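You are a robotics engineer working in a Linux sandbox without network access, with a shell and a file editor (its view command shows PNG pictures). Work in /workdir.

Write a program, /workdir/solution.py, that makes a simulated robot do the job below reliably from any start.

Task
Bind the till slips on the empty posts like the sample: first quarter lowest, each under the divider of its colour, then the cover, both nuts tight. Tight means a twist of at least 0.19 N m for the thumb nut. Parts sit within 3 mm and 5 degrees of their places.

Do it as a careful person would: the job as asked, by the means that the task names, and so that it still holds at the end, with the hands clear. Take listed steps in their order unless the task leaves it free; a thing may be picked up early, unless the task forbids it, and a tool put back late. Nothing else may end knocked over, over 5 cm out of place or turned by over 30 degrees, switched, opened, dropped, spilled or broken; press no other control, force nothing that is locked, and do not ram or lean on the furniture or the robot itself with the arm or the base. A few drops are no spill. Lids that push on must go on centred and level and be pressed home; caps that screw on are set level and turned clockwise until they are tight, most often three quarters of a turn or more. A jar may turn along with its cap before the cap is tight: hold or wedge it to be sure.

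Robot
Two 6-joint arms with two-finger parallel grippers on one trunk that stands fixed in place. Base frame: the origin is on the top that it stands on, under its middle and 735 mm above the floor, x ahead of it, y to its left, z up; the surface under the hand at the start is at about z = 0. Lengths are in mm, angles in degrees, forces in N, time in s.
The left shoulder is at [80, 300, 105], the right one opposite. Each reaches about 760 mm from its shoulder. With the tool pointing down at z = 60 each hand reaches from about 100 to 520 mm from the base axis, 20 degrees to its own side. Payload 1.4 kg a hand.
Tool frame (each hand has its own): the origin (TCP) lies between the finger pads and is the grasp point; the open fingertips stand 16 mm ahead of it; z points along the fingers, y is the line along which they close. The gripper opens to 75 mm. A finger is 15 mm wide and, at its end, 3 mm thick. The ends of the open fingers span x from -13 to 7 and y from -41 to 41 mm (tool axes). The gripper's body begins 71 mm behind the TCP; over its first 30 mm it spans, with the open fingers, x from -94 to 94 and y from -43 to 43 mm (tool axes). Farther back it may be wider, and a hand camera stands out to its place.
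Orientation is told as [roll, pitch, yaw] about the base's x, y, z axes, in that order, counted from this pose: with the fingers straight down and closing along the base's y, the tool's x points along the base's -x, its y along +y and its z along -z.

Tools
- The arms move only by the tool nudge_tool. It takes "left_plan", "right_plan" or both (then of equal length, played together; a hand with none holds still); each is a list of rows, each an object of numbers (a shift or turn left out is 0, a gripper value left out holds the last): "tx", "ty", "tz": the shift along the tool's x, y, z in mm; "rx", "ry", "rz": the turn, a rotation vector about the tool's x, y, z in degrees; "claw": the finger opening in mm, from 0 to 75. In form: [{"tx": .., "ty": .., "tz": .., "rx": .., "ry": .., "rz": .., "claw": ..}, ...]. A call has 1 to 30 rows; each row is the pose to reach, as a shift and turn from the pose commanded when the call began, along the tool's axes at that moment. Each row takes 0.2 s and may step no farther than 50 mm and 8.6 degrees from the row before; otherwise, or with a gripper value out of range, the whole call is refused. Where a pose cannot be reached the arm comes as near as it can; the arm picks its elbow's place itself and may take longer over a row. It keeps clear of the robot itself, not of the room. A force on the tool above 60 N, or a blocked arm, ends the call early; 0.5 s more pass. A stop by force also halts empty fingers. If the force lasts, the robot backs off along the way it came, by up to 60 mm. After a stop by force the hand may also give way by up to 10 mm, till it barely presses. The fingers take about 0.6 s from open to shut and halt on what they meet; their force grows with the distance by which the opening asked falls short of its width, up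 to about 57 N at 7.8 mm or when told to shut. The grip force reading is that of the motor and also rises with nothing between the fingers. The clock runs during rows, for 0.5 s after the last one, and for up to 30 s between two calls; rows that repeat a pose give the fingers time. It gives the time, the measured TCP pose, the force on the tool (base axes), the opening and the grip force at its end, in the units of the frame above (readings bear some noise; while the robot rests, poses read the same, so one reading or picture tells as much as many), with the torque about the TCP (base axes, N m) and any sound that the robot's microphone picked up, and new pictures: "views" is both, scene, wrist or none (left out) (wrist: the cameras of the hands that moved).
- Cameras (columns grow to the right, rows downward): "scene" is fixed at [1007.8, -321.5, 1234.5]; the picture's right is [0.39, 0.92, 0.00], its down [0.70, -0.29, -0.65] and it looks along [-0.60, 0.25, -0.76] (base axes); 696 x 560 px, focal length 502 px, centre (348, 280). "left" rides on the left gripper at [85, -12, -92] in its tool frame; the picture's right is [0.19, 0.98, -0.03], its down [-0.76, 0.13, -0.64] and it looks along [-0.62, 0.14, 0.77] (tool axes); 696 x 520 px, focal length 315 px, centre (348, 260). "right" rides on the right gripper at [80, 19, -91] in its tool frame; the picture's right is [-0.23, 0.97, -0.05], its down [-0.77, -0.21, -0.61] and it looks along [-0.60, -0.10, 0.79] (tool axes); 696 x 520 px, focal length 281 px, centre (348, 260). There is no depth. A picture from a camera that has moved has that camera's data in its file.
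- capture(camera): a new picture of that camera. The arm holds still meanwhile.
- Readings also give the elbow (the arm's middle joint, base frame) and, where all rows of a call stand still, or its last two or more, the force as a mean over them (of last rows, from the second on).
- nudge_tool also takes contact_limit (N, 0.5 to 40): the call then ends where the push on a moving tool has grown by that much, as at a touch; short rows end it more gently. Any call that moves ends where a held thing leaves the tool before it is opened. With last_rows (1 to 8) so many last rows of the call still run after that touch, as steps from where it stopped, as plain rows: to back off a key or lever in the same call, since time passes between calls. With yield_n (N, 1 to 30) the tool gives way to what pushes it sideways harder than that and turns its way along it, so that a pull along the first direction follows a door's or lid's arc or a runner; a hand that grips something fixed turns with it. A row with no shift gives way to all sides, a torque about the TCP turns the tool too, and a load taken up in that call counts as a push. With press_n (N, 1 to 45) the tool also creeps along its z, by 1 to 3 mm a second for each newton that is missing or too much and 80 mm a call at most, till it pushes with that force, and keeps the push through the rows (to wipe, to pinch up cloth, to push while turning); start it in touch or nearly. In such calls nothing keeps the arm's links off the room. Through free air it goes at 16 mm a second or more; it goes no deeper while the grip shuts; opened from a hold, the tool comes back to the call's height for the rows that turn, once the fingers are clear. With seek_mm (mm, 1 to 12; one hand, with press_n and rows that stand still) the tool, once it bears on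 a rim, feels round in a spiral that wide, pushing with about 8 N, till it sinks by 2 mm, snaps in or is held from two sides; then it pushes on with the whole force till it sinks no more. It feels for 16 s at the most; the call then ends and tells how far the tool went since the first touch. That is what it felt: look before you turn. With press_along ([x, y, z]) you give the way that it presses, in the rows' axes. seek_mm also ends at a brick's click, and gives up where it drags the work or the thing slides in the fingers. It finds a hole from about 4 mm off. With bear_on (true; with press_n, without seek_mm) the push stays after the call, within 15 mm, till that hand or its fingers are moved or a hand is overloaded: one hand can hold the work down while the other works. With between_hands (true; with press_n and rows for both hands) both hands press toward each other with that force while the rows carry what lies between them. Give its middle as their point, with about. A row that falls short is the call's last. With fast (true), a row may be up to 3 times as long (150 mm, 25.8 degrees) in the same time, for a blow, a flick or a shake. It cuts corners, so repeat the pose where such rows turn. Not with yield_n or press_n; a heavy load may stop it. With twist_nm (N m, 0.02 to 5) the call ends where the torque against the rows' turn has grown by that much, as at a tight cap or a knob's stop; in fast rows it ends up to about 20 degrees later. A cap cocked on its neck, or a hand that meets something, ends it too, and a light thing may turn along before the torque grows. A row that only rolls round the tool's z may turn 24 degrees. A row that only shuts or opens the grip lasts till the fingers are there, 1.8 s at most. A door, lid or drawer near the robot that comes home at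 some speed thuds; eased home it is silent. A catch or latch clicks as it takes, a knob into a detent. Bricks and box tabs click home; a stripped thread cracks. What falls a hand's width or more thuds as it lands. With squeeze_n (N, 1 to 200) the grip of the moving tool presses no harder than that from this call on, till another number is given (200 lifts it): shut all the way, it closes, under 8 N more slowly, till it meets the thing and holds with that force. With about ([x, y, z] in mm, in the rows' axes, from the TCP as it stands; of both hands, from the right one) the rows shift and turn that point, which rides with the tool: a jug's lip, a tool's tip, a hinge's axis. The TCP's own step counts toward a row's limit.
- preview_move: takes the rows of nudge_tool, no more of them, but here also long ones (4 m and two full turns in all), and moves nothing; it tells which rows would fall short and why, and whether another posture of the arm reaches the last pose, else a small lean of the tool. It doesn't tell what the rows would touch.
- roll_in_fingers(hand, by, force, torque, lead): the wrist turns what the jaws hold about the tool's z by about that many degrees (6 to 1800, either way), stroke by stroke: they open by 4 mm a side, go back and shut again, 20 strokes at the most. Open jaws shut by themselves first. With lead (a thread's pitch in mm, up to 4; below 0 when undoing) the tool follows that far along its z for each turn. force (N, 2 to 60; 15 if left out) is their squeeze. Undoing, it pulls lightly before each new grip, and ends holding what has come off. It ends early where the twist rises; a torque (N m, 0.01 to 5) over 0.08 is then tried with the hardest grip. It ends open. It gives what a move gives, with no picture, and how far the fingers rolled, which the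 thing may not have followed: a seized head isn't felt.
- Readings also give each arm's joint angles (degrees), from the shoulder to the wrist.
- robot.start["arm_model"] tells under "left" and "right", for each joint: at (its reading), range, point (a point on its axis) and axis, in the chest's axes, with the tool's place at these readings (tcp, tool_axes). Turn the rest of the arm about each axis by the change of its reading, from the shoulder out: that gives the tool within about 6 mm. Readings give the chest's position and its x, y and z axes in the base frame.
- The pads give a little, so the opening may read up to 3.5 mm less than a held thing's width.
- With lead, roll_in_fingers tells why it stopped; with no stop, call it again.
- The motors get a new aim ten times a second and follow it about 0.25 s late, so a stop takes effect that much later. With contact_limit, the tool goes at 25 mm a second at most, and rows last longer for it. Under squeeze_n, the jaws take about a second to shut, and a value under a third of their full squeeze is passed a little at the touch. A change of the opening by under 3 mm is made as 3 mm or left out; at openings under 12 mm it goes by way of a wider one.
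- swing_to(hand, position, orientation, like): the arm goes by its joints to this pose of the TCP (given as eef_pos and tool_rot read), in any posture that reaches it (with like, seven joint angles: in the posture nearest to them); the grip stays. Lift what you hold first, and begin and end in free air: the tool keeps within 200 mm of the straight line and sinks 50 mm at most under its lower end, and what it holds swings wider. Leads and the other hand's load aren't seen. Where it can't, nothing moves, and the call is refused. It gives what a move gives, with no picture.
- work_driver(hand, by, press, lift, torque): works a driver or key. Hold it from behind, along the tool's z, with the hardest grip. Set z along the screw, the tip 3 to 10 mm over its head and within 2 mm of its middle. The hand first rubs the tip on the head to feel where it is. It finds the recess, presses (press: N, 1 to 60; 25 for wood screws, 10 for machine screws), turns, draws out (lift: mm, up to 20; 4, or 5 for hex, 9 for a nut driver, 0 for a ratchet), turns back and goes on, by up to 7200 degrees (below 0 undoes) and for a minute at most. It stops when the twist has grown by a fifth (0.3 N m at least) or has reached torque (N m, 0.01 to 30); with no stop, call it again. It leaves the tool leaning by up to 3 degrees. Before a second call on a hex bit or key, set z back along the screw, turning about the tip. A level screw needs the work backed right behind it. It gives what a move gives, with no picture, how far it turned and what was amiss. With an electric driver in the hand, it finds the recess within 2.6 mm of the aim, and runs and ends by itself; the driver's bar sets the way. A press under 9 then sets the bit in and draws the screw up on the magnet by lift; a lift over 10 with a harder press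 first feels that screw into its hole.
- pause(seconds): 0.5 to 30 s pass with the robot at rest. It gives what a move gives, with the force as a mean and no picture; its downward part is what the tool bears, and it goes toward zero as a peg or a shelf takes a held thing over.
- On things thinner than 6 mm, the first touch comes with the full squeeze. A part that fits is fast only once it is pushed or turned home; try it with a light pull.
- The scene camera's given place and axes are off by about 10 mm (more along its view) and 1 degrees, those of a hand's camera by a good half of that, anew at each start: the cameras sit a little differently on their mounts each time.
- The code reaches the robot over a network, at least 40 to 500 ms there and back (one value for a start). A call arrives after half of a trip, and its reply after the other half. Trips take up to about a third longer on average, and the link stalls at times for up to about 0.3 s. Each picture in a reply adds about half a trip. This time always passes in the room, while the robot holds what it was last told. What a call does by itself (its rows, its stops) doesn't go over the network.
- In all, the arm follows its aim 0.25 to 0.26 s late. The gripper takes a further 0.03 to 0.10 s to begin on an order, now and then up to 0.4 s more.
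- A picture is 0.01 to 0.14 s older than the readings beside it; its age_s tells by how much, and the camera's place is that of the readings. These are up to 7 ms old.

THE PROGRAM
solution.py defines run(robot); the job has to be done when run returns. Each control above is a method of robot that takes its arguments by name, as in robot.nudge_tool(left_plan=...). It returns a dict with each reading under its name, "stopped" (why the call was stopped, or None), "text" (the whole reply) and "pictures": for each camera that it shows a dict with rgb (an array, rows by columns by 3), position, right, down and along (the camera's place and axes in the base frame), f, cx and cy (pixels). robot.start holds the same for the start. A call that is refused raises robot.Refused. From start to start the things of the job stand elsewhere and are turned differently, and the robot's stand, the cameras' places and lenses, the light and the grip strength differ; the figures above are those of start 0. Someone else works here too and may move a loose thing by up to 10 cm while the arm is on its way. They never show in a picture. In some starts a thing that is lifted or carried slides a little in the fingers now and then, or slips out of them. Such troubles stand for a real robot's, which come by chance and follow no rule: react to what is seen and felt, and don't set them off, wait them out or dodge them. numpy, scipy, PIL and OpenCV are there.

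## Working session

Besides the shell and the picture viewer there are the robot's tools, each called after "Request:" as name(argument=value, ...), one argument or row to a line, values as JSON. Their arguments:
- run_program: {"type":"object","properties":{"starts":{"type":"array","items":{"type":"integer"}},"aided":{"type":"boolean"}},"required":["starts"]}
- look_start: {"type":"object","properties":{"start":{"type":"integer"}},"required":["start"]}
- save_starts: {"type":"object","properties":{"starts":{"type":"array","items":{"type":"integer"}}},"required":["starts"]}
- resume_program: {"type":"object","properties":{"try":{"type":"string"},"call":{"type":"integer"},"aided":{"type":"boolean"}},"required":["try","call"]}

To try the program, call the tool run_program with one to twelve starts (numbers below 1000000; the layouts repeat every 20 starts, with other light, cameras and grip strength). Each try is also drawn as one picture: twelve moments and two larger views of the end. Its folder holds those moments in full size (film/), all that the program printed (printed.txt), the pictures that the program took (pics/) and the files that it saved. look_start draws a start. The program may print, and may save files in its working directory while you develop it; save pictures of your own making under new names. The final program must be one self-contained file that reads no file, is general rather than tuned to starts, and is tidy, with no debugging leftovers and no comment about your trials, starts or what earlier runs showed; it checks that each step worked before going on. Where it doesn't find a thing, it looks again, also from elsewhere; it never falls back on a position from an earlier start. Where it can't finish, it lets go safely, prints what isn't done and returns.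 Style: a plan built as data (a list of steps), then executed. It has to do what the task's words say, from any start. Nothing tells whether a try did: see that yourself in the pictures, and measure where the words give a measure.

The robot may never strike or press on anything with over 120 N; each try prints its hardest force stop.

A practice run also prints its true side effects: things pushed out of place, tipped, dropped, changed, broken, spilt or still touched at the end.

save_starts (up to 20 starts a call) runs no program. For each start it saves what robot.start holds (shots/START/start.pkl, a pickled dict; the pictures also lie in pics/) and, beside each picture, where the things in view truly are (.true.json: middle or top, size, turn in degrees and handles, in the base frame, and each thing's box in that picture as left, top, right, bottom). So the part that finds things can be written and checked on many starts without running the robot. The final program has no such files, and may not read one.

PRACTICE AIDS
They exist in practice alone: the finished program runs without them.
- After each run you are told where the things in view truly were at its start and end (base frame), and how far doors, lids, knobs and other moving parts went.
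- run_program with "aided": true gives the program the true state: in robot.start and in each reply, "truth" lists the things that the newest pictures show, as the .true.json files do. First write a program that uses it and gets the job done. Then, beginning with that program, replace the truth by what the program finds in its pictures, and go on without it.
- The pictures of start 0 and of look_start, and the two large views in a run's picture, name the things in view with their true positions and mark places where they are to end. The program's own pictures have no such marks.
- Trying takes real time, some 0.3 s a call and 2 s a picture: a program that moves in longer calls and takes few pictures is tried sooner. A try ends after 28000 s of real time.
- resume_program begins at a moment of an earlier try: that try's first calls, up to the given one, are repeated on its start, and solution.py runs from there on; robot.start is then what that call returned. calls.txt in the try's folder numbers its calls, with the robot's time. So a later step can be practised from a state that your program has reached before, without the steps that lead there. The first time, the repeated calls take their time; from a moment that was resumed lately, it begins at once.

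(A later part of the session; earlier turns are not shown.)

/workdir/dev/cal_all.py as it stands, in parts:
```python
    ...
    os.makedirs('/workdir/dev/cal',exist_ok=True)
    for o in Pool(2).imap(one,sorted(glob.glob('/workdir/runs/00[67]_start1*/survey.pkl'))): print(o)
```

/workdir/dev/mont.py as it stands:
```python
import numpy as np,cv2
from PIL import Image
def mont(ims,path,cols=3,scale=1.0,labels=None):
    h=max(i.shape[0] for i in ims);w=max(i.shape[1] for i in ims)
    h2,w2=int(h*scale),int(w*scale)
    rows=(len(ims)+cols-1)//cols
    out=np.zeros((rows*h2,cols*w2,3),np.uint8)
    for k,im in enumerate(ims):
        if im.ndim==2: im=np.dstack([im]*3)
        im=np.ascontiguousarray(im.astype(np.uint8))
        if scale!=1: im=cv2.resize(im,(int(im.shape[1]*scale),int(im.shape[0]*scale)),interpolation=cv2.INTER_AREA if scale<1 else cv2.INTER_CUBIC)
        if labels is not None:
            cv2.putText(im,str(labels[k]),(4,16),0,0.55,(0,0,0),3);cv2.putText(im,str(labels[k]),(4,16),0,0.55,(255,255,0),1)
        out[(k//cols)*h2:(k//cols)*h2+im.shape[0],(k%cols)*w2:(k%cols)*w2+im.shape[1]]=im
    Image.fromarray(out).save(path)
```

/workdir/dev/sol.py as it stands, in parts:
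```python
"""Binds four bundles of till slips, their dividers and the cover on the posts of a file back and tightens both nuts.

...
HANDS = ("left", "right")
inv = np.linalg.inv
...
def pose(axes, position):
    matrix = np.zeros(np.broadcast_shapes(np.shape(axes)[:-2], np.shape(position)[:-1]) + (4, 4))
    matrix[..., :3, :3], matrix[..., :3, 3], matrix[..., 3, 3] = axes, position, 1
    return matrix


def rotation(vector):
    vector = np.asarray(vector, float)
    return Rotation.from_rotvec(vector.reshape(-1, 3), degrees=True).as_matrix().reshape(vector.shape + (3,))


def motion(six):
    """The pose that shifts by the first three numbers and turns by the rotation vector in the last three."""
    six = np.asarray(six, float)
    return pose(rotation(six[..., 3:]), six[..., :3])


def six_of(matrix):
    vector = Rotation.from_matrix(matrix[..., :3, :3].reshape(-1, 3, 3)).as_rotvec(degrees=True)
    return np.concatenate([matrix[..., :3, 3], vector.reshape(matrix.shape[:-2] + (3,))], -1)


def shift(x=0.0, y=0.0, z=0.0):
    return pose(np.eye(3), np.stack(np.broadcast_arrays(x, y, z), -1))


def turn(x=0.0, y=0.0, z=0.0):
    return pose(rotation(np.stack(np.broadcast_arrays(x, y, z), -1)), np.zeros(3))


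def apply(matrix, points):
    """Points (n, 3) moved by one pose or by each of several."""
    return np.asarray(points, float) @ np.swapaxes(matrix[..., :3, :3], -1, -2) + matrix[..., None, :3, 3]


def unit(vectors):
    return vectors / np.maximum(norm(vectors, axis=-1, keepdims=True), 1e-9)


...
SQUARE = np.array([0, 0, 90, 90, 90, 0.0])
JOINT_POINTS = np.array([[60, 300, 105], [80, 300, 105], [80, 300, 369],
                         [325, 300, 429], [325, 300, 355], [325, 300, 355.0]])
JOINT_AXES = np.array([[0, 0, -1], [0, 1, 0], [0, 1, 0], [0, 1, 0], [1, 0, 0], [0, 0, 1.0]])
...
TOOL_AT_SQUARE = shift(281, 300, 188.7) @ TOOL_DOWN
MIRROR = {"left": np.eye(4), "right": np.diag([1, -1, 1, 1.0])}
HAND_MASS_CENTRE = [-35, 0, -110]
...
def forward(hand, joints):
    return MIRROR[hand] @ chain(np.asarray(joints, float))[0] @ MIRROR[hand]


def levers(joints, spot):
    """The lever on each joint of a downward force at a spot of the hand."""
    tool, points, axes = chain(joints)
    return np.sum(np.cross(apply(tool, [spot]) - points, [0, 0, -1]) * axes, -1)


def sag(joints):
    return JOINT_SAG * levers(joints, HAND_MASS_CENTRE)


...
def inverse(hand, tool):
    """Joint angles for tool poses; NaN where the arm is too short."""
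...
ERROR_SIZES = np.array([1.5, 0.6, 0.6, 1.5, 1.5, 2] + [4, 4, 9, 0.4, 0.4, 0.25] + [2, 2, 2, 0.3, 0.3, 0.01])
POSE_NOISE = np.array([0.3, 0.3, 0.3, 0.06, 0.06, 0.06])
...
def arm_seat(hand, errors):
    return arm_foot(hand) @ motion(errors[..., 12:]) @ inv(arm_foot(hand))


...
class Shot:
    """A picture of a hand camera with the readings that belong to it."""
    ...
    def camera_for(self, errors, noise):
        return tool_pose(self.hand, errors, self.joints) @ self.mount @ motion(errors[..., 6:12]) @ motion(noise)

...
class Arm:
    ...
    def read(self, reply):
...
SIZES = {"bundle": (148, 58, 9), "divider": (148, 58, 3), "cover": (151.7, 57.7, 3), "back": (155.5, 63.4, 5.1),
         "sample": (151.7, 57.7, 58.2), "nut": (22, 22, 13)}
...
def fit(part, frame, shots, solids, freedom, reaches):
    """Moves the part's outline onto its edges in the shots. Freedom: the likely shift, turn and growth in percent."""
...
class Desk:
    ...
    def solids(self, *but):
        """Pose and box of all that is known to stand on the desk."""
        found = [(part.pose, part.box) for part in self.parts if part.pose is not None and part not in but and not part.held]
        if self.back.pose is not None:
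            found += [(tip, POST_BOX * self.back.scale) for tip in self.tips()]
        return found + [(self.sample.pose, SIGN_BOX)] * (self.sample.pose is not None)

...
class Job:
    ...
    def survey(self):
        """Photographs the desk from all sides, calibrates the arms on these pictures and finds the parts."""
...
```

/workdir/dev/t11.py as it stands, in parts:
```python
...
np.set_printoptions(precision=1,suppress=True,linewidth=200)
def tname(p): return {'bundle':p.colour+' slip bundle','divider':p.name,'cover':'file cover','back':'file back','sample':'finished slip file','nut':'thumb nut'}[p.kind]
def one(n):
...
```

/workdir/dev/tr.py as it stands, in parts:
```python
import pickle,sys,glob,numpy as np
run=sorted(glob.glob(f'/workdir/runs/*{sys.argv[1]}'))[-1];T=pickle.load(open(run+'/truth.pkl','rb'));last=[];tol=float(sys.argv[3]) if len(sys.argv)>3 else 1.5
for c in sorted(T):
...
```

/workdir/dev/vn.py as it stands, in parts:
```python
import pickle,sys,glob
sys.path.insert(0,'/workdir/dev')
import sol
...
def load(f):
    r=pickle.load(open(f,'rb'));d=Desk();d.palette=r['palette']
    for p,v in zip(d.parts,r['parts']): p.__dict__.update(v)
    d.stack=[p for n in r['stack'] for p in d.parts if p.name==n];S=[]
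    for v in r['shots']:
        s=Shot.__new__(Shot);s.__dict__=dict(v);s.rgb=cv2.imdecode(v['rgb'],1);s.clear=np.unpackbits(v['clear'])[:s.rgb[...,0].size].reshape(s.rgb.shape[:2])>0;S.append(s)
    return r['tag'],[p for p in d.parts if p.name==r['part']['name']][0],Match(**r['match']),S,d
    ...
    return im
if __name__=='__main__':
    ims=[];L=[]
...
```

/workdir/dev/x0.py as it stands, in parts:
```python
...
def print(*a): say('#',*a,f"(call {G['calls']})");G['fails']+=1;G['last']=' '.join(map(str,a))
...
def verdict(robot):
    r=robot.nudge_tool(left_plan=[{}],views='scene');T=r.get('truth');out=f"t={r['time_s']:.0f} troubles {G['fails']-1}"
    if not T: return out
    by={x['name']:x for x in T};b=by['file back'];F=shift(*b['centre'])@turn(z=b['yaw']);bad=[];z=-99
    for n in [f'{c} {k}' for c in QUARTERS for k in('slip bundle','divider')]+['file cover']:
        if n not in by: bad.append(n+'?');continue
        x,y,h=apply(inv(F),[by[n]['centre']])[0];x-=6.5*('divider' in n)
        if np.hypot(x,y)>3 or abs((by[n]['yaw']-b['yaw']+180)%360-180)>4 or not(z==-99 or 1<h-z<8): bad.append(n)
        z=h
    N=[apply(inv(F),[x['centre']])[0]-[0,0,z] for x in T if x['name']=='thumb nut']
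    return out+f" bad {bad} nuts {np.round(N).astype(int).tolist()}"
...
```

View /workdir/v/a.png

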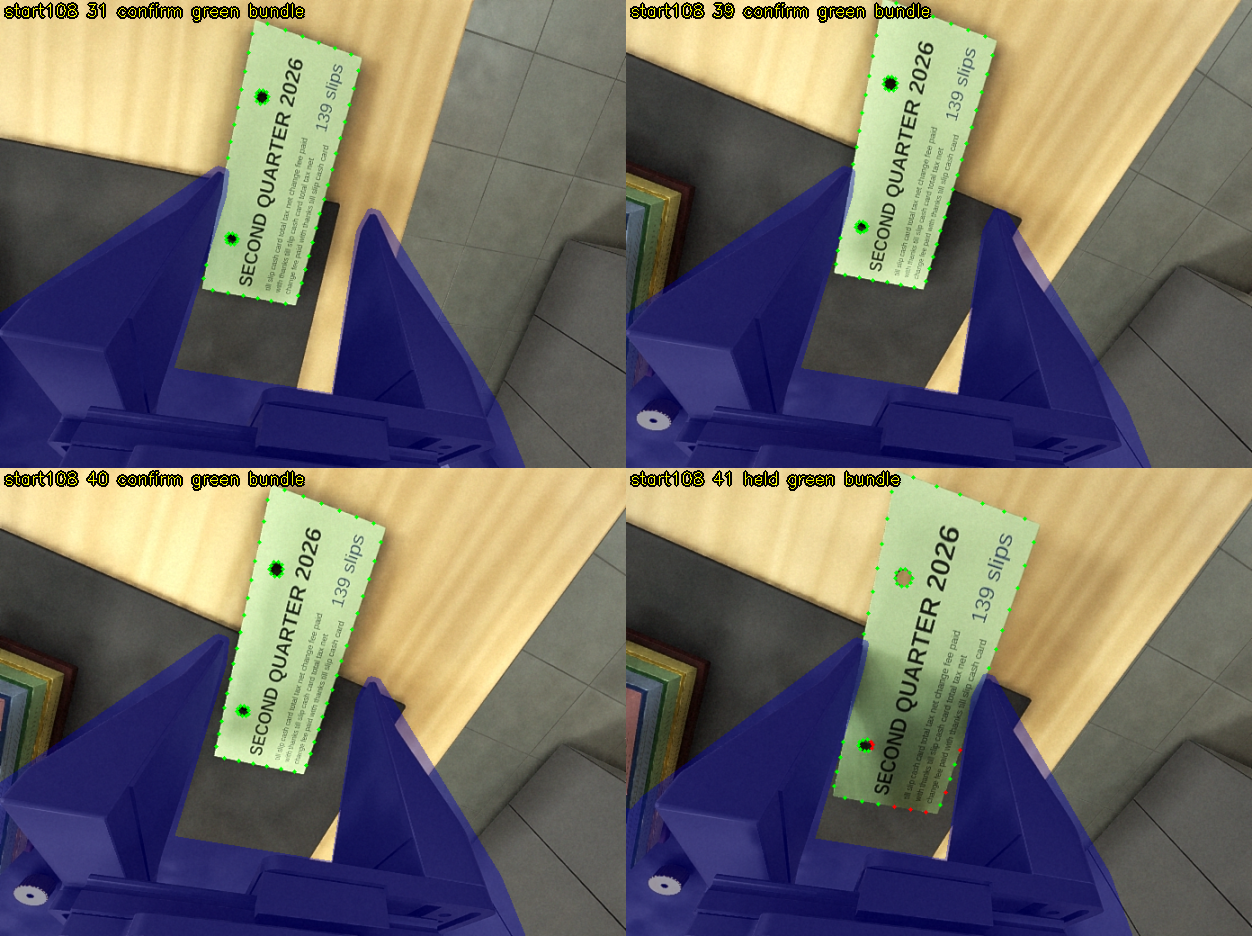

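```bash
cd /workdir && cat > dev/t19.py <<'E'
import sys,json;sys.path.insert(0,'/workdir/dev')
from vn import *
import os
for R in sorted(glob.glob('/workdir/runs/02[45]_start*/')):
    log=open(R+'log.txt').read().split('\n')
    st=sorted(glob.glob(R+'state*.pkl'));arms=pickle.load(open(st[0],'rb'))[0]
    for l in log:
        w=l.split()
        if len(w)>2 and w[1]=='confirm' and w[0].isdigit() and 'nut' not in l:
            r=pickle.load(open(R+f'n{int(w[0]):03d}.pkl','rb'))
            if r['part']['name'] in r['stack'] or r['shots'][0]['joints'][2]>52: continue
            t,p,m,S,d=load(R+f'n{int(w[0]):03d}.pkl');s=S[0];e=arms[HANDS.index(s.hand)]['errors']
            m=fit(p,m.pose,S,d.solids(p),(5,5,5,5,5,4,.01),(2,1.5,1,1))
            tool=p.pose@inv(m.pose)@s.tool
            q=inverse(s.hand,inv(arm_seat(s.hand,e))@tool)-inverse(s.hand,inv(arm_seat(s.hand,e))@s.tool)
            print(R[-4:-1],w[0],p.name[:8],s.hand[0],s.joints.round(),'d',(m.pose-p.pose)[:3,3],six_of(inv(p.pose)@m.pose)[3:],'dq',q,'ray',unit((s.camera-p.pose)[:3,3]))
E
python dev/t19.py
```

```text
100 0 yellow b l [ -5.0  55.0  37.0  81.0  90.0 -18.0] d [ 1.5 -0.7  0.2] [-0.2 -0.1 -0.1] dq [ 0.0 -0.7  1.3 -0.6  0.3  0.1] ray [-0.6  0.1  0.8]
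100 12 green bu l [-39.0  61.0  29.0  86.0  85.0  99.0] d [ 0.0  1.1 -0.0] [-0.3  0.1  0.0] dq [ 0.1  0.7 -1.4  1.0  0.0  0.1] ray [ 0.3 -0.2  0.9]
100 18 green di l [ 34.0  55.0  35.0  86.0  84.0 100.0] d [ 0.4 -0.0  0.0] [-0.8 -0.0 -0.0] dq [-0.0  2.1 -4.0  2.7 -0.1 -0.0] ray [-0.1 -0.4  0.9]
100 24 blue bun l [-16.0  56.0  35.0  86.0  92.0 -33.0] d [ 1.5  0.4 -0.1] [ 0.5  0.1 -0.0] dq [ 0.2 -1.4  2.7 -1.5  0.5  0.2] ray [-0.5  0.0  0.9]
100 36 pink bun l [ 30.0  49.0  49.0  81.0  92.0 -51.0] d [ 0.2 -1.7 -0.0] [-0.8 -0.0 -0.2] dq [ 0.0 -1.4  2.5 -1.7  0.5  0.2] ray [-0.2  0.5  0.9]
100 42 pink div l [ 68.0  52.0  39.0  87.0  91.0 -87.0] d [-1.1 -0.7  0.6] [ 0.3 -0.0 -0.2] dq [-0.1  0.6 -0.9  0.6  0.0  0.0] ray [0.4 0.2 0.9]
100 48 cover r [30.0 56.0 34.0 86.0 93.0 21.0] d [-2.5  2.4  0.1] [1.3 0.2 0.4] dq [-1.0 -0.4  0.9 -0.8 -1.3 -0.5] ray [-0.5 -0.0  0.9]
101 11 green bu l [-42.0  62.0  26.0  76.0  82.0 -37.0] d [2.1 0.2 0.8] [-0.2 -0.1 -0.1] dq [-0.0 -1.9  3.8 -2.0  0.2  0.0] ray [-0.7 -0.2  0.7]
101 19 green di r [29.0 55.0 37.0 71.0 92.0  4.0] d [ 1.6  0.5 -0.1] [-0.6 -0.2 -0.0] dq [-0.2 -0.3  0.6 -0.1 -0.7 -0.1] ray [-0.7 -0.2  0.7]
101 21 green di l [71.0 49.0 51.0 79.0 88.0 25.0] d [-0.4 -3.3 -1.5] [-0.6 -0.2 -0.0] dq [-0.4 -1.8  2.9 -1.5 -0.4 -0.4] ray [-0.4  0.3  0.9]
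101 27 blue bun l [-31.0  62.0  27.0  86.0  90.0  -2.0] d [1.9 0.2 1.2] [-0.2  0.2 -0.1] dq [-0.0 -2.2  4.6 -2.5  0.2  0.0] ray [-0.4 -0.4  0.8]
101 37 pink bun l [21.0 51.0 48.0 80.0 89.0 -3.0] d [ 1.1 -0.9 -0.1] [-0.1  0.0 -0.1] dq [-0.1 -0.4  0.8 -0.3 -0.1  0.0] ray [-0.5  0.1  0.9]
101 43 pink div l [ 63.0  49.0  49.0  79.0 101.0  18.0] d [ 0.3 -2.8 -1.8] [ 5.0  0.6 -0.0] dq [ 2.0  3.7 -6.3  5.4  4.5  2.6] ray [-0.6  0.2  0.8]
101 49 cover l [31.0 64.0 18.0 80.0 93.0 17.0] d [ 2.6 -1.5  0.7] [ 0.2 -0.1 -0.1] dq [ 0.1 -4.5  9.1 -4.6  0.3  0.1] ray [-0.7  0.0  0.7]
102 12 green bu l [-41.0  60.0  28.0  85.0  93.0  34.0] d [2.4 1.8 0.4] [ 0.1  0.3 -0.1] dq [-0.1 -1.0  2.1 -0.7 -0.1  0.0] ray [-0.0 -0.6  0.8]
102 18 green di l [ 26.0  59.0  27.0  80.0  79.0 -45.0] d [ 3.7 -3.3  1.7] [ 0.4  0.0 -0.1] dq [-0.3 -2.7  5.6 -2.5 -0.4 -0.2] ray [-0.3  0.6  0.7]
103 12 green bu l [-45.0  58.0  35.0  87.0  89.0 -15.0] d [ 0.2  0.8 -0.8] [ 0.4 -0.3  0.0] dq [-0.1  1.0 -2.1  1.5 -0.3 -0.1] ray [-0.4 -0.3  0.9]
103 26 blue bun l [23.0 58.0 35.0 86.0 90.0 27.0] d [ 0.8 -0.4  0.1] [-0.0 -0.0 -0.1] dq [-0.0 -0.7  1.4 -0.7 -0.0  0.1] ray [-0.5 -0.1  0.9]
101 11 green bu l [-42.0  64.0  22.0  82.0  82.0 -38.0] d [2.9 1.7 0.7] [ 0.2 -0.3 -0.1] dq [-0.1 -2.1  4.2 -1.8  0.0  0.0] ray [-0.7 -0.2  0.6]
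101 19 green di r [29.0 55.0 39.0 70.0 92.0  4.0] d [ 2.0 -0.8 -0.1] [-0.4 -0.2 -0.2] dq [ 0.0 -0.3  0.6 -0.1 -0.5 -0.1] ray [-0.7 -0.2  0.7]
101 27 blue bun l [-30.0  60.0  30.0  86.0  90.0  -2.0] d [2.1 1.2 0.6] [-0.1 -0.2 -0.0] dq [ 0.1 -1.3  2.6 -1.2  0.1  0.0] ray [-0.4 -0.4  0.8]
101 37 pink bun l [21.0 51.0 48.0 81.0 89.0 -3.0] d [ 1.3 -1.0  0.6] [-0.0 -0.1 -0.0] dq [-0.1 -0.7  1.4 -0.7 -0.0 -0.0] ray [-0.5  0.1  0.9]
101 43 pink div l [ 63.0  50.0  47.0  81.0 101.0  18.0] d [ 0.1 -2.6 -1.4] [ 5.2  0.8 -0.3] dq [ 2.0  4.8 -8.2  6.5  4.6  2.9] ray [-0.6  0.2  0.8]
101 49 cover l [31.0 61.0 27.0 76.0 93.0 17.0] d [2.6 0.3 0.9] [ 0.3 -0.2  0.1] dq [ 0.3 -2.0  4.1 -2.2  0.4  0.1] ray [-0.7  0.0  0.7]
102 12 green bu l [-41.0  60.0  29.0  84.0  93.0  34.0] d [2.1 2.0 0.2] [ 0.1  0.4 -0.0] dq [-0.0 -0.8  1.6 -0.4 -0.1 -0.0] ray [-0.0 -0.6  0.8]
102 18 green di l [ 27.0  60.0  27.0  79.0  79.0 -45.0] d [ 3.3 -2.7  1.7] [ 0.6 -0.1 -0.0] dq [-0.3 -1.4  3.1 -1.1 -0.4 -0.2] ray [-0.3  0.6  0.7]
102 21 green di l [ 20.0  59.0  30.0  72.0  68.0 -45.0] d [ 3.6 -2.1  0.2] [ 0.3 -0.2 -0.2] dq [-0.1 -1.7  3.3 -1.3 -0.0  0.1] ray [-0.3  0.6  0.7]
102 29 blue bun l [27.0 59.0 30.0 84.0 90.0 23.0] d [ 1.5 -1.0  0.3] [-0.3  0.0 -0.1] dq [-0.1 -1.5  3.0 -1.5 -0.3 -0.1] ray [-0.5 -0.1  0.9]
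102 51 pink div l [  64.0   56.0   35.0   85.0   90.0 -101.0] d [-0.2 -1.3 -0.3] [ 0.2  0.1 -0.1] dq [-0.1 -1.2  2.2 -1.2  0.0 -0.0] ray [0.4 0.2 0.9]
102 57 cover l [41.0 59.0 27.0 78.0 99.0 45.0] d [ 2.4 -1.2  0.5] [-0.2  0.3 -0.0] dq [-0.1 -1.9  3.7 -1.7 -0.4 -0.0] ray [-0.7 -0.2  0.7]
103 12 green bu l [-45.0  57.0  36.0  86.0  89.0 -15.0] d [ 0.5 -0.2 -0.6] [ 0.1 -0.2 -0.1] dq [-0.1  0.7 -1.4  1.0 -0.1 -0.0] ray [-0.4 -0.3  0.9]
103 18 green di r [ 22.0  49.0  50.0  81.0  86.0 -97.0] d [-0.3  1.6 -0.4] [0.4 0.0 0.0] dq [-0.1  0.6 -1.2  0.9  0.1 -0.1] ray [ 0.2 -0.5  0.8]
103 26 blue bun l [23.0 57.0 36.0 86.0 90.0 27.0] d [ 0.3 -0.2 -0.1] [ 0.0 -0.0 -0.1] dq [-0.0 -0.3  0.5 -0.2  0.0  0.1] ray [-0.5 -0.1  0.9]
103 39 pink bun l [-21.0  55.0  39.0  86.0  90.0 -97.0] d [ 0.9 -0.2 -1.5] [0.3 0.5 0.1] dq [-0.3  0.8 -1.9  1.5 -0.5 -0.4] ray [-0.2  0.4  0.9]
103 45 pink div l [  59.0   55.0   37.0   85.0   90.0 -103.0] d [2.1 0.3 0.3] [-0.7 -0.0  0.2] dq [ 0.2 -2.3  4.4 -2.8 -0.1 -0.0] ray [0.5 0.3 0.8]
103 51 cover l [  43.0   59.0   32.0   87.0   97.0 -115.0] d [-0.2 -0.1 -0.3] [ 0.6  0.1 -0.0] dq [ 0.1  2.6 -5.1  3.1  0.2  0.1] ray [0.2 0.2 1.0]
104 0 green di l [ 14.0  69.0  24.0  76.0  55.0 105.0] d [ 0.6 -0.1 -0.5] [-0.2  0.1  0.1] dq [ 0.0  1.4 -3.0  1.9  0.0 -0.1] ray [0.1 0.2 1.0]
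104 2 yellow b l [27.0 62.0 25.0 79.0 99.0 41.0] d [2.1 1.6 0.2] [-0.6  0.3  0.2] dq [-0.0 -2.1  4.1 -2.2 -0.6 -0.0] ray [-0.7 -0.3  0.7]
104 14 green bu l [ -22.0   56.0   40.0   79.0  102.0 -111.0] d [ 0.5 -0.6  0.4] [-0.4 -0.0 -0.2] dq [-0.1 -0.9  1.7 -1.2 -0.1  0.1] ray [-0.1  0.2  1.0]
104 16 green bu l [-42.0  52.0  47.0  81.0  91.0 -73.0] d [ 1.1 -1.0  3.2] [1.8 1.0 0.1] dq [ 0.5 -2.7  5.8 -4.5  1.5  0.4] ray [-0.5  0.2  0.9]
104 28 blue bun l [ -6.0  53.0  43.0  84.0  91.0 -15.0] d [1.2 0.5 0.8] [ 0.1 -0.1  0.1] dq [ 0.1 -0.8  1.6 -0.9  0.0 -0.0] ray [-0.5 -0.0  0.9]
104 42 pink bun l [-19.0  49.0  51.0  74.0  90.0 -13.0] d [1.8 0.3 1.0] [0.3 0.0 0.1] dq [-0.2 -0.6  1.3 -0.7 -0.3 -0.2] ray [-0.6 -0.2  0.8]
104 50 pink div l [56.0 57.0 33.0 85.0 97.0 62.0] d [ 1.6 -3.1  0.2] [0.2 0.1 1.8] dq [-0.0 -1.1  2.2 -1.0 -0.2 -1.8] ray [-0.6 -0.2  0.8]
104 56 cover r [33.0 60.0 28.0 80.0 93.0 18.0] d [3.0 0.8 0.1] [ 0.5  0.2 -0.1] dq [-0.2 -2.0  3.9 -1.8 -0.6 -0.2] ray [-0.6 -0.1  0.8]
105 0 yellow b l [-4.0 49.0 48.0 81.0 91.0 93.0] d [0.6 0.1 0.4] [-0.1 -0.1  0.1] dq [-0.0 -0.0  0.1  0.0 -0.1 -0.1] ray [ 0.2 -0.4  0.9]
105 26 blue bun l [-17.0  51.0  46.0  75.0  90.0 -12.0] d [1.4 0.6 0.4] [-0.1  0.1  0.0] dq [-0.0 -0.3  0.6 -0.2 -0.1 -0.0] ray [-0.5 -0.2  0.8]
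105 38 pink bun l [30.0 59.0 28.0 84.0 93.0 29.0] d [ 2.6 -0.7  0.5] [-0.1  0.2  0.0] dq [-0.0 -1.7  3.3 -1.6 -0.2 -0.0] ray [-0.5 -0.1  0.8]
105 50 cover r [24.0 59.0 28.0 85.0 92.0 25.0] d [ 1.3 -3.8  3.1] [-0.2 -0.5 -1.7] dq [ 0.3  1.4 -2.0  0.9 -0.5 -1.4] ray [-0.7  0.0  0.7]
106 5 yellow b l [34.0 51.0 47.0 77.0 93.0 32.0] d [ 3.3  0.6 -0.1] [-0.1  0.1 -0.5] dq [ 0.2 -0.8  1.4 -0.5 -0.1  0.7] ray [-0.6 -0.1  0.8]
106 19 green bu l [-37.0  60.0  28.0  86.0  91.0  24.0] d [ 0.1  1.4 -0.4] [-0.2  0.1  0.0] dq [ 0.0 -0.6  1.0 -0.4 -0.3  0.0] ray [-0.2 -0.6  0.8]
106 59 cover l [42.0 62.0 23.0 82.0 98.0 41.0] d [ 0.4 -0.2 -0.2] [ 0.1  0.0 -0.0] dq [ 0.0  0.1 -0.2  0.2  0.0  0.0] ray [-0.6 -0.1  0.8]
107 0 yellow b l [-23.0  51.0  47.0  82.0  90.0 -29.0] d [1.3 0.3 0.3] [-0.3  0.2 -0.1] dq [-0.1  0.1 -0.1  0.3 -0.2 -0.1] ray [-0.5 -0.0  0.9]
107 6 pink div l [ 66.0  60.0  24.0  84.0 101.0  55.0] d [ 2.2 -0.8  1.4] [-0.7 -0.1  0.0] dq [ 0.3  1.9 -3.5  2.3  0.3  0.2] ray [-0.5 -0.0  0.8]
107 8 yellow d l [60.0 50.0 46.0 85.0 84.0 43.0] d [ 0.5 -3.3  0.9] [-0.2  0.0  1.7] dq [ 0.0 -0.6  1.3 -0.6  0.2 -1.7] ray [-0.4  0.0  0.9]
107 14 green bu l [-13.0  57.0  35.0  86.0  90.0 -18.0] d [ 1.5  0.4 -0.1] [-0.2  0.3  0.1] dq [-0.1  0.2 -0.3  0.5 -0.1 -0.1] ray [-0.5 -0.1  0.9]
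107 20 green di l [ 28.0  63.0  24.0  88.0  78.0 106.0] d [ 0.6 -0.4 -0.1] [0.5 0.1 0.0] dq [-0.1  2.5 -5.0  3.0 -0.3 -0.2] ray [ 0.0 -0.3  1.0]
107 26 blue bun l [35.0 57.0 33.0 82.0 89.0 -4.0] d [ 1.5 -1.2  0.5] [ 0.3  0.3 -0.1] dq [ 0.1 -0.4  0.9 -0.2  0.3  0.1] ray [-0.5  0.2  0.8]
108 0 yellow b l [-11.0  59.0  32.0  84.0  87.0 -19.0] d [-1.3  4.0  3.8] [ 0.2 -0.2  0.5] dq [ 0.4  0.5 -0.2 -0.1 -0.1 -0.0] ray [-0.6  0.0  0.8]
108 31 green bu l [ -16.0   66.0   28.0   75.0  113.0 -116.0] d [-6.2  7.3  4.5] [-0.4 -0.1  0.9] dq [ 0.9  3.3 -5.5  2.6  0.1 -0.0] ray [-0.1  0.1  1.0]
108 32 green bu l [ -16.0   65.0   27.0   79.0  113.0 -115.0] d [ 0.8 -0.8  0.1] [ 0.0 -0.0 -0.0] dq [-0.1 -0.4  0.9 -0.5 -0.1 -0.1] ray [-0.1  0.1  1.0]
108 39 green bu l [ -19.0   66.0   24.0   85.0  108.0 -105.0] d [-7.6  7.6  5.6] [-0.5 -0.0  1.0] dq [ 1.0  nan  nan  nan  0.0 -0.0] ray [-0.1  0.2  1.0]
108 40 green bu l [ -19.0   68.0   22.0   87.0  108.0 -105.0] d [-0.4 -0.2  0.5] [-0.3  0.0 -0.0] dq [0.0 nan nan nan 0.1 0.0] ray [-0.1  0.2  1.0]
```

```bash
cd /workdir && cat > dev/t20.py <<'E'
import sys,json;sys.path.insert(0,'/workdir/dev')
from vn import *
import os
def shots_of(R):
    g,views=pickle.load(open(R+'/survey.pkl','rb'));S=[]
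    for h,q,v in views:
        s=Shot.__new__(Shot);s.__dict__=v;s.rgb=cv2.imdecode(v['rgb'],1);s.clear=np.unpackbits(v['clear'])[:s.rgb[...,0].size].reshape(s.rgb.shape[:2])>0;S.append(s)
    return S
if __name__=='__main__':
  for R in sorted(glob.glob('/workdir/runs/025_start*')):
    S=shots_of(R);arms,parts,*_=pickle.load(open(R+'/state50.pkl','rb')) if os.path.exists(R+'/state50.pkl') else pickle.load(open(sorted(glob.glob(R+'/state??.pkl'))[0],'rb'))
    N=np.array([six_of(inv(s.camera_for(arms[HANDS.index(s.hand)]['errors'],np.zeros(6)))@s.camera) for s in S])
    print(R[-3:],'noise rms',np.round(N.std(0),2).tolist())
    for a in arms: print('   ',a['errors'])
    if R.endswith('108'): print(np.round(N[:10],2).tolist())
E
python dev/t20.py
```

```text
101 noise rms [5.55, 3.9, 0.82, 0.6, 0.92, 0.3]
    [ 0.2  0.1  0.1  1.0  0.4  0.9  0.5 -4.2  8.2  0.0 -0.2 -0.1 -2.4  0.2  3.7 -0.1 -1.1 -0.0]
    [-0.7  0.3  0.3  0.9 -1.8 -1.6  1.2 -9.4 -5.3  0.1  0.3  0.0 -2.2 -0.1  4.5  0.1 -1.2  0.0]
102 noise rms [5.29, 3.75, 1.1, 0.58, 0.86, 0.3]
    [-1.7  0.3 -0.1  2.0 -1.1 -2.0 -2.3  6.2 -2.3  0.6  0.3  0.2 -1.4 -1.1 -0.3  0.4 -0.9  0.0]
    [ 2.0  0.5  0.0 -2.1  1.6  0.5 -4.0 -5.0 -4.1 -0.0  0.4  0.2 -2.7  0.4  0.9  0.3 -1.2  0.0]
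103 noise rms [3.71, 2.49, 0.74, 0.38, 0.57, 0.17]
    [-0.6 -0.3  0.0 -0.8 -0.6 -0.5 -2.4  1.4  8.0 -0.1 -0.3 -0.1 -1.2 -0.5  3.9  0.1 -0.6  0.0]
    [ 0.4 -0.3  0.3 -1.9  0.2 -0.2  4.5  3.4  7.1  0.3  0.0 -0.0 -1.6  0.1  3.4  0.1 -0.8  0.0]
104 noise rms [4.92, 3.47, 1.26, 0.53, 0.8, 0.26]
    [ 0.6 -0.2  0.2 -0.3 -1.0  1.5 -4.5 -1.3  2.6  0.2  0.6  0.2 -2.2  1.5  3.0  0.3 -0.9  0.0]
    [-1.1  0.2  0.2  1.8 -1.1  0.1 -5.2  1.1 -8.6 -0.1  0.6  0.2 -1.6 -2.3  0.7  0.0 -1.1 -0.0]
105 noise rms [6.0, 4.05, 1.03, 0.61, 0.92, 0.3]
    [-2.2  0.0  0.4  1.6 -1.0  0.7  2.1  4.0 10.7 -0.7  0.3  0.1 -1.4 -1.2 -5.4  0.3 -1.1  0.0]
    [ 2.1  0.1  0.3 -3.0  1.6 -1.3 -2.8 -2.6  9.7 -0.2  0.3  0.1 -3.0  0.6 -3.7  0.3 -1.2  0.0]
106 noise rms [4.42, 3.14, 0.83, 0.5, 0.76, 0.25]
    [ 0.8  0.1  0.3 -1.5  0.3 -0.3 -4.0 -2.4  2.9 -0.2 -0.0  0.0 -2.1 -1.8  6.4  0.0 -1.0 -0.0]
    [-0.2  0.1  0.4  0.3  1.2 -3.5  1.8  3.8  9.1  0.7  0.3  0.0 -1.7  1.5  5.3  0.1 -0.9 -0.0]
107 noise rms [11.18, 7.68, 1.78, 1.16, 1.81, 0.61]
    [-0.2  0.6  0.3  0.1 -0.3  4.5  1.3  3.2 12.8 -0.6  0.1 -0.1 -4.4  0.2 -5.8  0.5 -2.6  0.0]
    [ 0.1  0.3  0.4 -0.6 -0.5 -4.2 -4.6  0.7  6.3  0.0  0.1  0.0 -4.5 -1.3 -6.5  0.3 -1.9  0.0]
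108 noise rms [6.78, 4.69, 1.24, 0.71, 1.1, 0.36]
    [ 0.4  0.3  0.2 -2.6  0.4 -0.8 -0.1  9.3  5.7 -0.1 -0.2 -0.1 -3.0 -0.3  5.8  0.1 -1.3 -0.0]
    [-0.8  0.2  0.1 -1.4 -1.6  1.6  0.1 -4.2  4.5  0.2  0.4  0.1 -2.5 -0.4  2.7  0.1 -1.3 -0.0]
[[6.55, -5.43, 0.99, -0.79, -1.03, -0.42], [7.99, -1.29, 0.37, -0.27, -1.31, 0.17], [7.52, 1.4, 2.51, 0.32, -1.35, -0.15], [6.09, 3.75, 1.72, 0.69, -1.15, 0.12], [-7.27, 3.39, 1.91, 0.57, 1.14, 0.41], [-4.19, -8.84, 1.59, -1.23, 0.55, 0.09], [-4.81, -6.6, 0.91, -1.04, 0.74, -0.41], [-8.95, 0.96, 1.18, 0.25, 1.22, 0.46], [-6.78, 1.91, 0.41, 0.3, 1.34, 0.05], [-4.95, 5.69, 1.2, 0.89, 0.85, -0.61]]
```

```bash
cd /workdir && cat > dev/t21.py <<'E'
from t20 import *
NAMES={'back':'file back','cover':'file cover','sample':'finished slip file'}
def truth_xy(T,p):
    by={x['name']:x for x in T};n=NAMES.get(p['name'],p['name'].replace('bundle','slip bundle'))
    if n not in by: return None
    x=by[n];return (shift(*x['centre'])@turn(z=x['yaw'])@shift(-6.5*p['scale']*('divider' in n)))
if __name__=='__main__':
  for R in sorted(glob.glob('/workdir/runs/025_start*')):
    arms,parts,*_=pickle.load(open(sorted(glob.glob(R+'/state??.pkl'))[0],'rb'));T=pickle.load(open(R+'/truth.pkl','rb'))[0]
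    P=[(p['name'],p['pose'],truth_xy(T,p)) for p in parts if truth_xy(T,p) is not None]
    A=np.array([a[:2,3] for _,a,b in P]);B=np.array([b[:2,3] for _,a,b in P])
    M,_=cv2.estimateAffinePartial2D(B,A,ransacReprojThreshold=10);res=A-(B@M[:,:2].T+M[:,2])
    print(R[-3:],'scale %.3f yaw %.2f'%(np.hypot(M[0,0],M[1,0]),np.degrees(np.arctan2(M[1,0],M[0,0]))),'foot',M@[60,300,1]-[60,300],'res rms %.1f max %.1f'%(res.std(),np.abs(res).max()))
E
python dev/t21.py; sed -n '1,/^## bind the green bundle/p' runs/025_start108/log.txt | grep -E "confirm|leg|held|found" | cut -c1-130 | tail -22
```

```text
101 scale 0.999 yaw -0.01 foot [-7.8 -1.0] res rms 0.3 max 0.4
102 scale 0.999 yaw 1.46 foot [-9.6 -1.2] res rms 0.3 max 0.8
103 scale 1.001 yaw 0.34 foot [ 1.7 -0.2] res rms 0.3 max 0.5
104 scale 0.998 yaw -0.80 foot [-1.5 -1.0] res rms 0.2 max 0.5
105 scale 1.000 yaw 1.77 foot [-9.8 -2.2] res rms 0.3 max 0.6
106 scale 1.000 yaw -0.72 foot [ 3.0 -0.8] res rms 0.2 max 0.6
107 scale 0.999 yaw 0.21 foot [-3.9 -3.0] res rms 0.3 max 0.8
108 scale 0.998 yaw -0.37 foot [8.0 1.2] res rms 0.2 max 0.5
 13 confirm yellow bundle [-3.1  1.0  1.6  0.1  0.4 -0.3] sh 0.40 0.26 n 63 dt 0.04 NO
 14 found yellow bundle [-0.4  0.4  1.0 -0.7  0.2 -0.1] sh 0.48 0.58 n 166 dt 0.01 
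    leg yellow bundle left off 0 lean 0 roll 0 last True cost 0.9 at [168.8 654.4  -1.9] call 145
 15 confirm yellow bundle [-2.6  0.8  0.5  0.0  0.2 -0.2] sh 0.38 0.22 n 63 dt 0.04 NO
 16 found yellow bundle [ -1.2  35.8  -3.0   0.6  24.2 178.2] sh 0.98 1.00 n 174 dt 0.03 
    leg yellow bundle left off 0 lean 0 roll 0 last True cost 0.6 at [160.9 619.8   4.4] call 156
 17 confirm yellow bundle [-0.9  0.8  0.8  0.2 -0.1  0.1] sh 1.00 1.00 n 63 dt 0.03 
 18 held yellow bundle [ 0.0 -0.5 -0.4 -0.1  0.1  0.1] sh 1.00 1.00 n 52 dt 0.04 
 19 held yellow bundle [ 0.0 -0.1 -0.2  0.4 -0.1  0.1] sh 1.00 0.95 n 52 dt 0.01 
 20 held yellow bundle [-0.6  0.0 -7.0 -0.1  2.8 -0.1] sh 1.00 1.00 n 52 dt 0.03 
 21 confirm back [-0.7  0.0 -0.3  0.0  0.0 -0.2] sh 1.00 0.71 n 40 dt 0.01 
 22 confirm yellow bundle [-0.2 -0.4  1.5  0.0  0.0  0.1] sh 1.00 1.00 n 41 dt 0.05 
    leg yellow divider left off 15 lean -7 roll 0 last False cost 4.3 at [291.7 -32.7   9.1] call 183
 23 confirm yellow divider [ 0.7  0.0  0.7 -0.2 -0.1  0.1] sh 0.97 1.00 n 55 dt 0.08 
 24 held yellow divider [ 0.1  0.3 -0.3  0.4  0.1 -0.0] sh 0.97 0.94 n 47 dt 0.07 
    leg yellow divider left off 0 lean 0 roll 0 last True cost 0.5 at [159.4 639.8  -0.8] call 201
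 25 confirm yellow divider [ 0.4 -0.1  0.1  0.6 -0.1 -0.2] sh 0.97 0.91 n 62 dt 0.06 
 26 held yellow divider [-1.3 -0.8  0.1  0.2 -0.1  0.1] sh 1.00 1.00 n 54 dt 0.11 
 27 held yellow divider [-0.1 -0.4 -0.2  0.1 -0.0  0.1] sh 1.00 1.00 n 54 dt 0.07 
 28 held yellow divider [ 0.1  0.1 -0.3  0.1  0.1  0.1] sh 0.97 1.00 n 54 dt 0.07 
 29 confirm yellow bundle [-0.6  0.1 -1.2  0.0  0.0 -0.1] sh 1.00 0.70 n 43 dt 0.03 
 30 confirm yellow divider [ 0.1 -0.3  0.9  0.0  0.0 -0.0] sh 1.00 0.89 n 41 dt 0.04 
```

```bash
cd /workdir && cat > dev/t22.py <<'E'
from t21 import *
from scipy.optimize import least_squares
D={}
for R in sorted(glob.glob('/workdir/runs/025_start*')):
    S=shots_of(R);arms,parts,*_=pickle.load(open(sorted(glob.glob(R+'/state??.pkl'))[0],'rb'))
    M=np.array([s.camera_for(arms[HANDS.index(s.hand)]['errors'],np.zeros(6)) for s in S]);C=np.array([s.camera for s in S])
    f=lambda x:(six_of(inv(M)@shift(z=x[0])@turn(x[1],x[2])@C)/POSE_NOISE).ravel()
    x=least_squares(f,np.zeros(3)).x;N=f(x).reshape(-1,6)*POSE_NOISE;ch=shift(z=x[0])@turn(x[1],x[2])
    print(R[-3:],x,'noise rms',np.round(N.std(0),2).tolist())
    D[R[-3:]]=dict(views=[(s.hand,s.joints,s.mount,ch@s.camera) for s in S],errors=[a['errors'] for a in arms],close=[])
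    # close views of parts that have not moved: true camera from the survey pose
    first={p['name']:p['pose'] for p in parts}
    for l in open(R+'/log.txt'):
        w=l.split()
        if len(w)>2 and w[1]=='confirm' and w[0].isdigit() and 'nut' not in l and 'NO' not in l:
            r=pickle.load(open(R+f'/n{int(w[0]):03d}.pkl','rb'))
            if not np.allclose(r['part']['pose'],first[r['part']['name']]): continue
            t,p,m,Sx,d=load(R+f'/n{int(w[0]):03d}.pkl');s=Sx[0]
            if len(Sx)>1: continue
            m=fit(p,m.pose,Sx,d.solids(p),(5,5,5,5,5,4,.01),(2,1.5,1,1))
            D[R[-3:]]['close'].append((s.hand,s.joints,s.mount,p.pose@inv(m.pose)@s.camera,p.pose,p.name))
pickle.dump(D,open('/workdir/dev/cal/poses.pkl','wb'))
E
python dev/t22.py
```

```text
101 [-6.6 -0.0 -1.1] noise rms [0.1, 0.11, 0.05, 0.02, 0.02, 0.04]
102 [-7.0  0.2 -1.1] noise rms [0.08, 0.12, 0.08, 0.03, 0.03, 0.03]
103 [-6.0  0.1 -0.7] noise rms [0.1, 0.1, 0.08, 0.02, 0.02, 0.03]
104 [-5.7  0.2 -1.0] noise rms [0.11, 0.13, 0.12, 0.03, 0.03, 0.04]
105 [-10.7   0.1  -1.1] noise rms [0.08, 0.1, 0.06, 0.02, 0.02, 0.02]
106 [-4.9  0.1 -0.9] noise rms [0.09, 0.12, 0.13, 0.03, 0.02, 0.03]
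107 [-16.5   0.3  -2.2] noise rms [0.09, 0.15, 0.14, 0.04, 0.03, 0.03]
108 [-8.9  0.2 -1.3] noise rms [0.07, 0.1, 0.08, 0.02, 0.02, 0.02]
```

```bash
cd /workdir && cat > dev/t23.py <<'E'
from t21 import *
from scipy.optimize import least_squares
D=pickle.load(open('/workdir/dev/cal/poses.pkl','rb'))
for k,d in D.items():
    R=f'/workdir/runs/025_start{k}'
    arms,parts,*_=pickle.load(open(sorted(glob.glob(R+'/state??.pkl'))[0],'rb'));T=pickle.load(open(R+'/truth.pkl','rb'))[0]
    P=[(p['pose']@shift(z=-SIZES[p['kind']][2]*p['scale']/2),truth_xy(T,p)) for p in parts if truth_xy(T,p) is not None and p['kind'] in('bundle','divider')]
    A=np.array([a[:3,3] for a,b in P]);B=np.array([b[:3,3] for a,b in P])
    r=least_squares(lambda x:(apply(motion(x),A)-B).ravel(),np.zeros(6));d['to_true']=motion(r.x)
    if __name__=='__main__': print(k,np.round(r.x,2).tolist(),r.fun.std().round(2),len(d['close']))
def cam(hand,x,q,mount):
    return arm_seat(hand,x[:18])@forward(hand,q+x[:6]+sag(q)*(1+x[24:30])+(q-SQUARE)*x[18:24]/100)@mount@motion(x[6:12])
def fitarm(d,hand,sig,close=True):
    V=[v for v in d['views'] if v[0]==hand];Cl=[v for v in d['close'] if v[0]==hand]
    q=np.array([v[1] for v in V+Cl]);C=d['to_true']@np.array([v[3] for v in V+Cl]);n=len(V)
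    PP=d['to_true']@np.array([v[4] for v in Cl]).reshape(-1,4,4)
    def parts(x):
        M=cam(hand,x,q,V[0][2]);return six_of(inv(M[:n])@C[:n]),(M[n:]@inv(C[n:])@PP-PP)[:,:3,3]
    def f(x):
        a,b=parts(x);return np.r_[(a/POSE_NOISE).ravel(),close*b.ravel()/.7,x/sig]
    r=least_squares(f,np.zeros(30),x_scale=sig,loss='soft_l1',f_scale=2);return r.x,2*r.cost,parts(r.x)
if __name__=='__main__':
  base=np.r_[1.5,1.5,1.5,1.5,1.5,2,ERROR_SIZES[6:12]];z=[1e-3]*6
  for name,sig in dict(plain=np.r_[base,.5,.5,.5,.1,.1,.01,z,z],seat=np.r_[base,10,10,10,1,1,.01,z,z],gain=np.r_[base,.5,.5,.5,.1,.1,.01,[2]*6,z],sag=np.r_[base,.5,.5,.5,.1,.1,.01,z,[1]*6]).items():
    print(name,[round(fitarm(d,h,sig)[1]) for d in D.values() for h in HANDS])
    if name!='plain':
        for d in D.values(): x=fitarm(d,'left',sig)[0];print('   ',x[:6],x[{'seat':np.s_[12:18],'gain':np.s_[18:24],'sag':np.s_[24:]}[name]])
E
python dev/t23.py
```

```text
101 [8.12, 0.95, -5.63, 0.01, -0.02, -0.01] 0.44 9
102 [2.3, 2.53, 0.55, -0.2, 0.07, -1.46] 0.29 9
103 [-3.97, 0.99, -1.51, -0.08, 0.32, -0.36] 0.31 8
104 [6.14, -0.05, -1.47, -0.1, 0.21, 0.8] 0.35 9
105 [0.7, 3.95, 3.21, -0.11, -0.1, -1.78] 0.33 9
106 [0.85, 0.04, -3.69, -0.02, 0.26, 0.72] 0.25 9
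107 [3.18, 2.65, 5.51, -0.4, 0.59, -0.17] 0.3 9
108 [-5.51, -1.91, -4.02, -0.14, 0.19, 0.36] 0.44 3
plain [147, 102, 173, 123, 49, 81, 111, 120, 144, 193, 99, 68, 170, 90, 248, 96]
seat [65, 23, 79, 14, 22, 16, 78, 27, 35, 46, 41, 15, 64, 33, 133, 12]
    [0.2 0.1 0.1 1.1 0.4 0.8] [ 5.6  1.0 -2.4 -0.1 -1.1 -0.0]
    [-0.3  0.3 -0.2  2.1 -1.1 -2.0] [ 8.6  0.2 -1.9  0.2 -0.9  0.0]
    [-0.2 -0.3  0.1 -0.8 -0.6 -0.5] [-2.8  0.3  1.9  0.0 -0.3  0.0]
    [-0.2 -0.1  0.0 -0.1 -1.0  1.4] [-0.1  2.4 -0.1  0.2 -0.7  0.0]
    [-0.4  0.0  0.5  1.5 -1.0  0.7] [ 8.2  1.0 -2.6  0.2 -1.2  0.0]
    [ 0.1  0.1  0.4 -1.5  0.3 -0.3] [-4.4 -1.0  2.2 -0.0 -0.7 -0.0]
    [-0.0  0.6  0.3  0.1 -0.3  4.6] [ 0.7  3.6 -3.5  0.1 -2.0  0.0]
    [ 0.1  0.3  0.2 -2.6  0.4 -0.7] [-10.0  -1.4   1.0   0.0  -1.2  -0.0]
gain [129, 100, 154, 123, 48, 81, 102, 118, 140, 192, 95, 65, 158, 88, 242, 94]
    [0.2 0.2 0.2 0.8 0.4 0.8] [-0.2 -0.2 -0.4 -0.8 -0.1 -0.0]
    [-0.2  0.4 -0.1  1.8 -1.1 -2.0] [-0.1 -0.3 -0.5 -0.9 -0.1 -0.0]
    [-0.2 -0.3 -0.1 -0.6 -0.6 -0.5] [ 0.0 -0.0 -0.1 -0.3  0.0  0.0]
    [-0.2 -0.1  0.0 -0.1 -1.0  1.4] [-0.1 -0.1 -0.2  0.4 -0.1 -0.0]
    [-0.4  0.1  0.6  1.3 -1.0  0.7] [-0.1 -0.1 -0.2 -0.5 -0.0 -0.0]
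    [ 0.1  0.1  0.1 -1.3  0.3 -0.3] [ 0.0 -0.2 -0.2 -0.4 -0.1 -0.0]
    [-0.0  0.6  0.6 -0.2 -0.3  4.5] [-0.0 -0.1 -0.3 -0.4 -0.2 -0.0]
    [ 0.1  0.2  0.2 -2.6  0.4 -0.7] [ 0.0  0.3  0.0 -0.4  0.0 -0.0]
sag [144, 102, 169, 121, 48, 80, 109, 120, 142, 192, 97, 67, 166, 88, 244, 96]
    [ 0.2 -0.0  0.3  0.8  0.4  0.8] [0.0 0.2 0.2 0.1 0.2 0.0]
    [-0.3  0.2 -0.0  1.9 -1.1 -2.0] [-0.0  0.1  0.2  0.3  0.2  0.0]
    [-0.2 -0.2 -0.1 -0.6 -0.6 -0.5] [-0.0 -0.1  0.1 -0.2 -0.0  0.0]
    [-0.2 -0.2  0.0 -0.1 -1.0  1.4] [-0.0  0.1  0.1 -0.2  0.1  0.0]
    [-0.4  0.0  0.7  1.3 -1.0  0.7] [0.0 0.0 0.2 0.2 0.0 0.0]
    [ 0.1  0.1  0.2 -1.3  0.3 -0.3] [ 0.0 -0.1 -0.0 -0.2  0.0  0.0]
    [-0.0  0.5  0.5 -0.2 -0.3  4.5] [0.0 0.2 0.0 0.1 0.2 0.0]
    [ 0.1  0.1  0.1 -2.5  0.4 -0.7] [-0.0  0.3  0.1 -0.2 -0.1  0.0]
```

```bash
cd /workdir && cat > dev/t24.py <<'E'
from t23 import *
def cam2(hand,x,q,mount):
    E=x[12:48].reshape(6,6);lev=levers(q,HAND_MASS_CENTRE);qq=q+x[:6]+sag(q)*(1+x[48:54])+x[54:60]*np.tanh(lev/10)
    fr=np.eye(4)
    for k,(p,a) in enumerate(zip(JOINT_POINTS,JOINT_AXES)):
        sp=rotation(a*(qq[...,k,None]-SQUARE[k]));fr=fr@shift(*p)@motion(E[k])@shift(*-p)@pose(sp,p-sp@p)
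    return MIRROR[hand]@fr@TOOL_AT_SQUARE@MIRROR[hand]@mount@motion(x[6:12])
def fit2(d,hand,sig,close=True):
    V=[v for v in d['views'] if v[0]==hand];Cl=[v for v in d['close'] if v[0]==hand and 'divider' not in v[5] and 'cover' not in v[5]]
    q=np.array([v[1] for v in V+Cl]);C=d['to_true']@np.array([v[3] for v in V+Cl]);n=len(V)
    PP=d['to_true']@np.array([v[4] for v in Cl]).reshape(-1,4,4);on=sig>0
    def full(y): x=np.zeros(len(sig));x[on]=y*sig[on];return x
    def parts(x):
        M=cam2(hand,x,q,V[0][2]);return six_of(inv(M[:n])@C[:n]),six_of(inv(PP)@M[n:]@inv(C[n:])@PP) if len(PP) else np.zeros((0,6))
    def f(y):
        a,b=parts(full(y));return np.r_[(a/POSE_NOISE*2).ravel(),close*(b/[.5,.5,.5,.4,.4,.1]).ravel(),y]
    r=least_squares(f,np.zeros(on.sum()),method='lm');return full(r.x),2*r.cost,parts(full(r.x))
def S(**k):
    s=np.zeros(60);s[:12]=np.r_[1.5,1.5,1.5,1.5,1.5,2,ERROR_SIZES[6:12]];s[12:17]=.5,.5,.5,.1,.1
    for n,v in k.items():
        j=int(n[1]) -1 if n[1].isdigit() else 0
        if n[0]=='p': s[12+6*j:15+6*j]=v
        elif n[0]=='r': s[15+6*j:18+6*j]=v
        elif n=='sag': s[48:54]=v
        elif n=='lash': s[55:60]=v
    return s
if __name__=='__main__':
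  for k in [{},dict(p1=8),dict(r1=1),dict(p1=8,r1=1),dict(r2=1),dict(p1=8,r2=1),dict(p1=8,r3=1),dict(p1=8,lash=.5),dict(p1=8,r1=1,r2=1),dict(p1=8,r1=1,r3=1),dict(p1=8,r1=1,r4=1),dict(p1=8,r1=1,p2=4,p3=4,p4=4),dict(p1=8,r1=1,sag=1,lash=.5)]:
    print(k,[round(fit2(d,'left',S(**k))[1]) for d in D.values()],flush=True)
E
time python dev/t24.py
```

```text
{} [372, 478, 97, 228, 490, 296, 562, 1202]
{'p1': 8} [242, 202, 60, 205, 215, 198, 488, 807]
{'r1': 1} [259, 408, 87, 184, 362, 248, 193, 1062]
{'p1': 8, 'r1': 1} [124, 126, 51, 160, 78, 153, 116, 678]
{'r2': 1} [366, 474, 93, 220, 489, 287, 557, 1172]
{'p1': 8, 'r2': 1} [235, 200, 57, 197, 215, 191, 480, 778]
{'p1': 8, 'r3': 1} [241, 201, 48, 203, 215, 197, 488, 705]
{'p1': 8, 'lash': 0.5} [236, 194, 57, 189, 209, 195, 475, 805]
{'p1': 8, 'r1': 1, 'r2': 1} [116, 124, 47, 152, 78, 146, 110, 647]
{'p1': 8, 'r1': 1, 'r3': 1} [122, 125, 39, 158, 78, 152, 116, 576]
{'p1': 8, 'r1': 1, 'r4': 1} [121, 123, 49, 157, 77, 149, 114, 647]
{'p1': 8, 'r1': 1, 'p2': 4, 'p3': 4, 'p4': 4} [102, 112, 49, 151, 70, 138, 101, 637]
{'p1': 8, 'r1': 1, 'sag': 1, 'lash': 0.5} [99, 109, 38, 119, 65, 141, 92, 633]
real	0m11.675s
user	0m11.803s
sys	0m0.043s
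```

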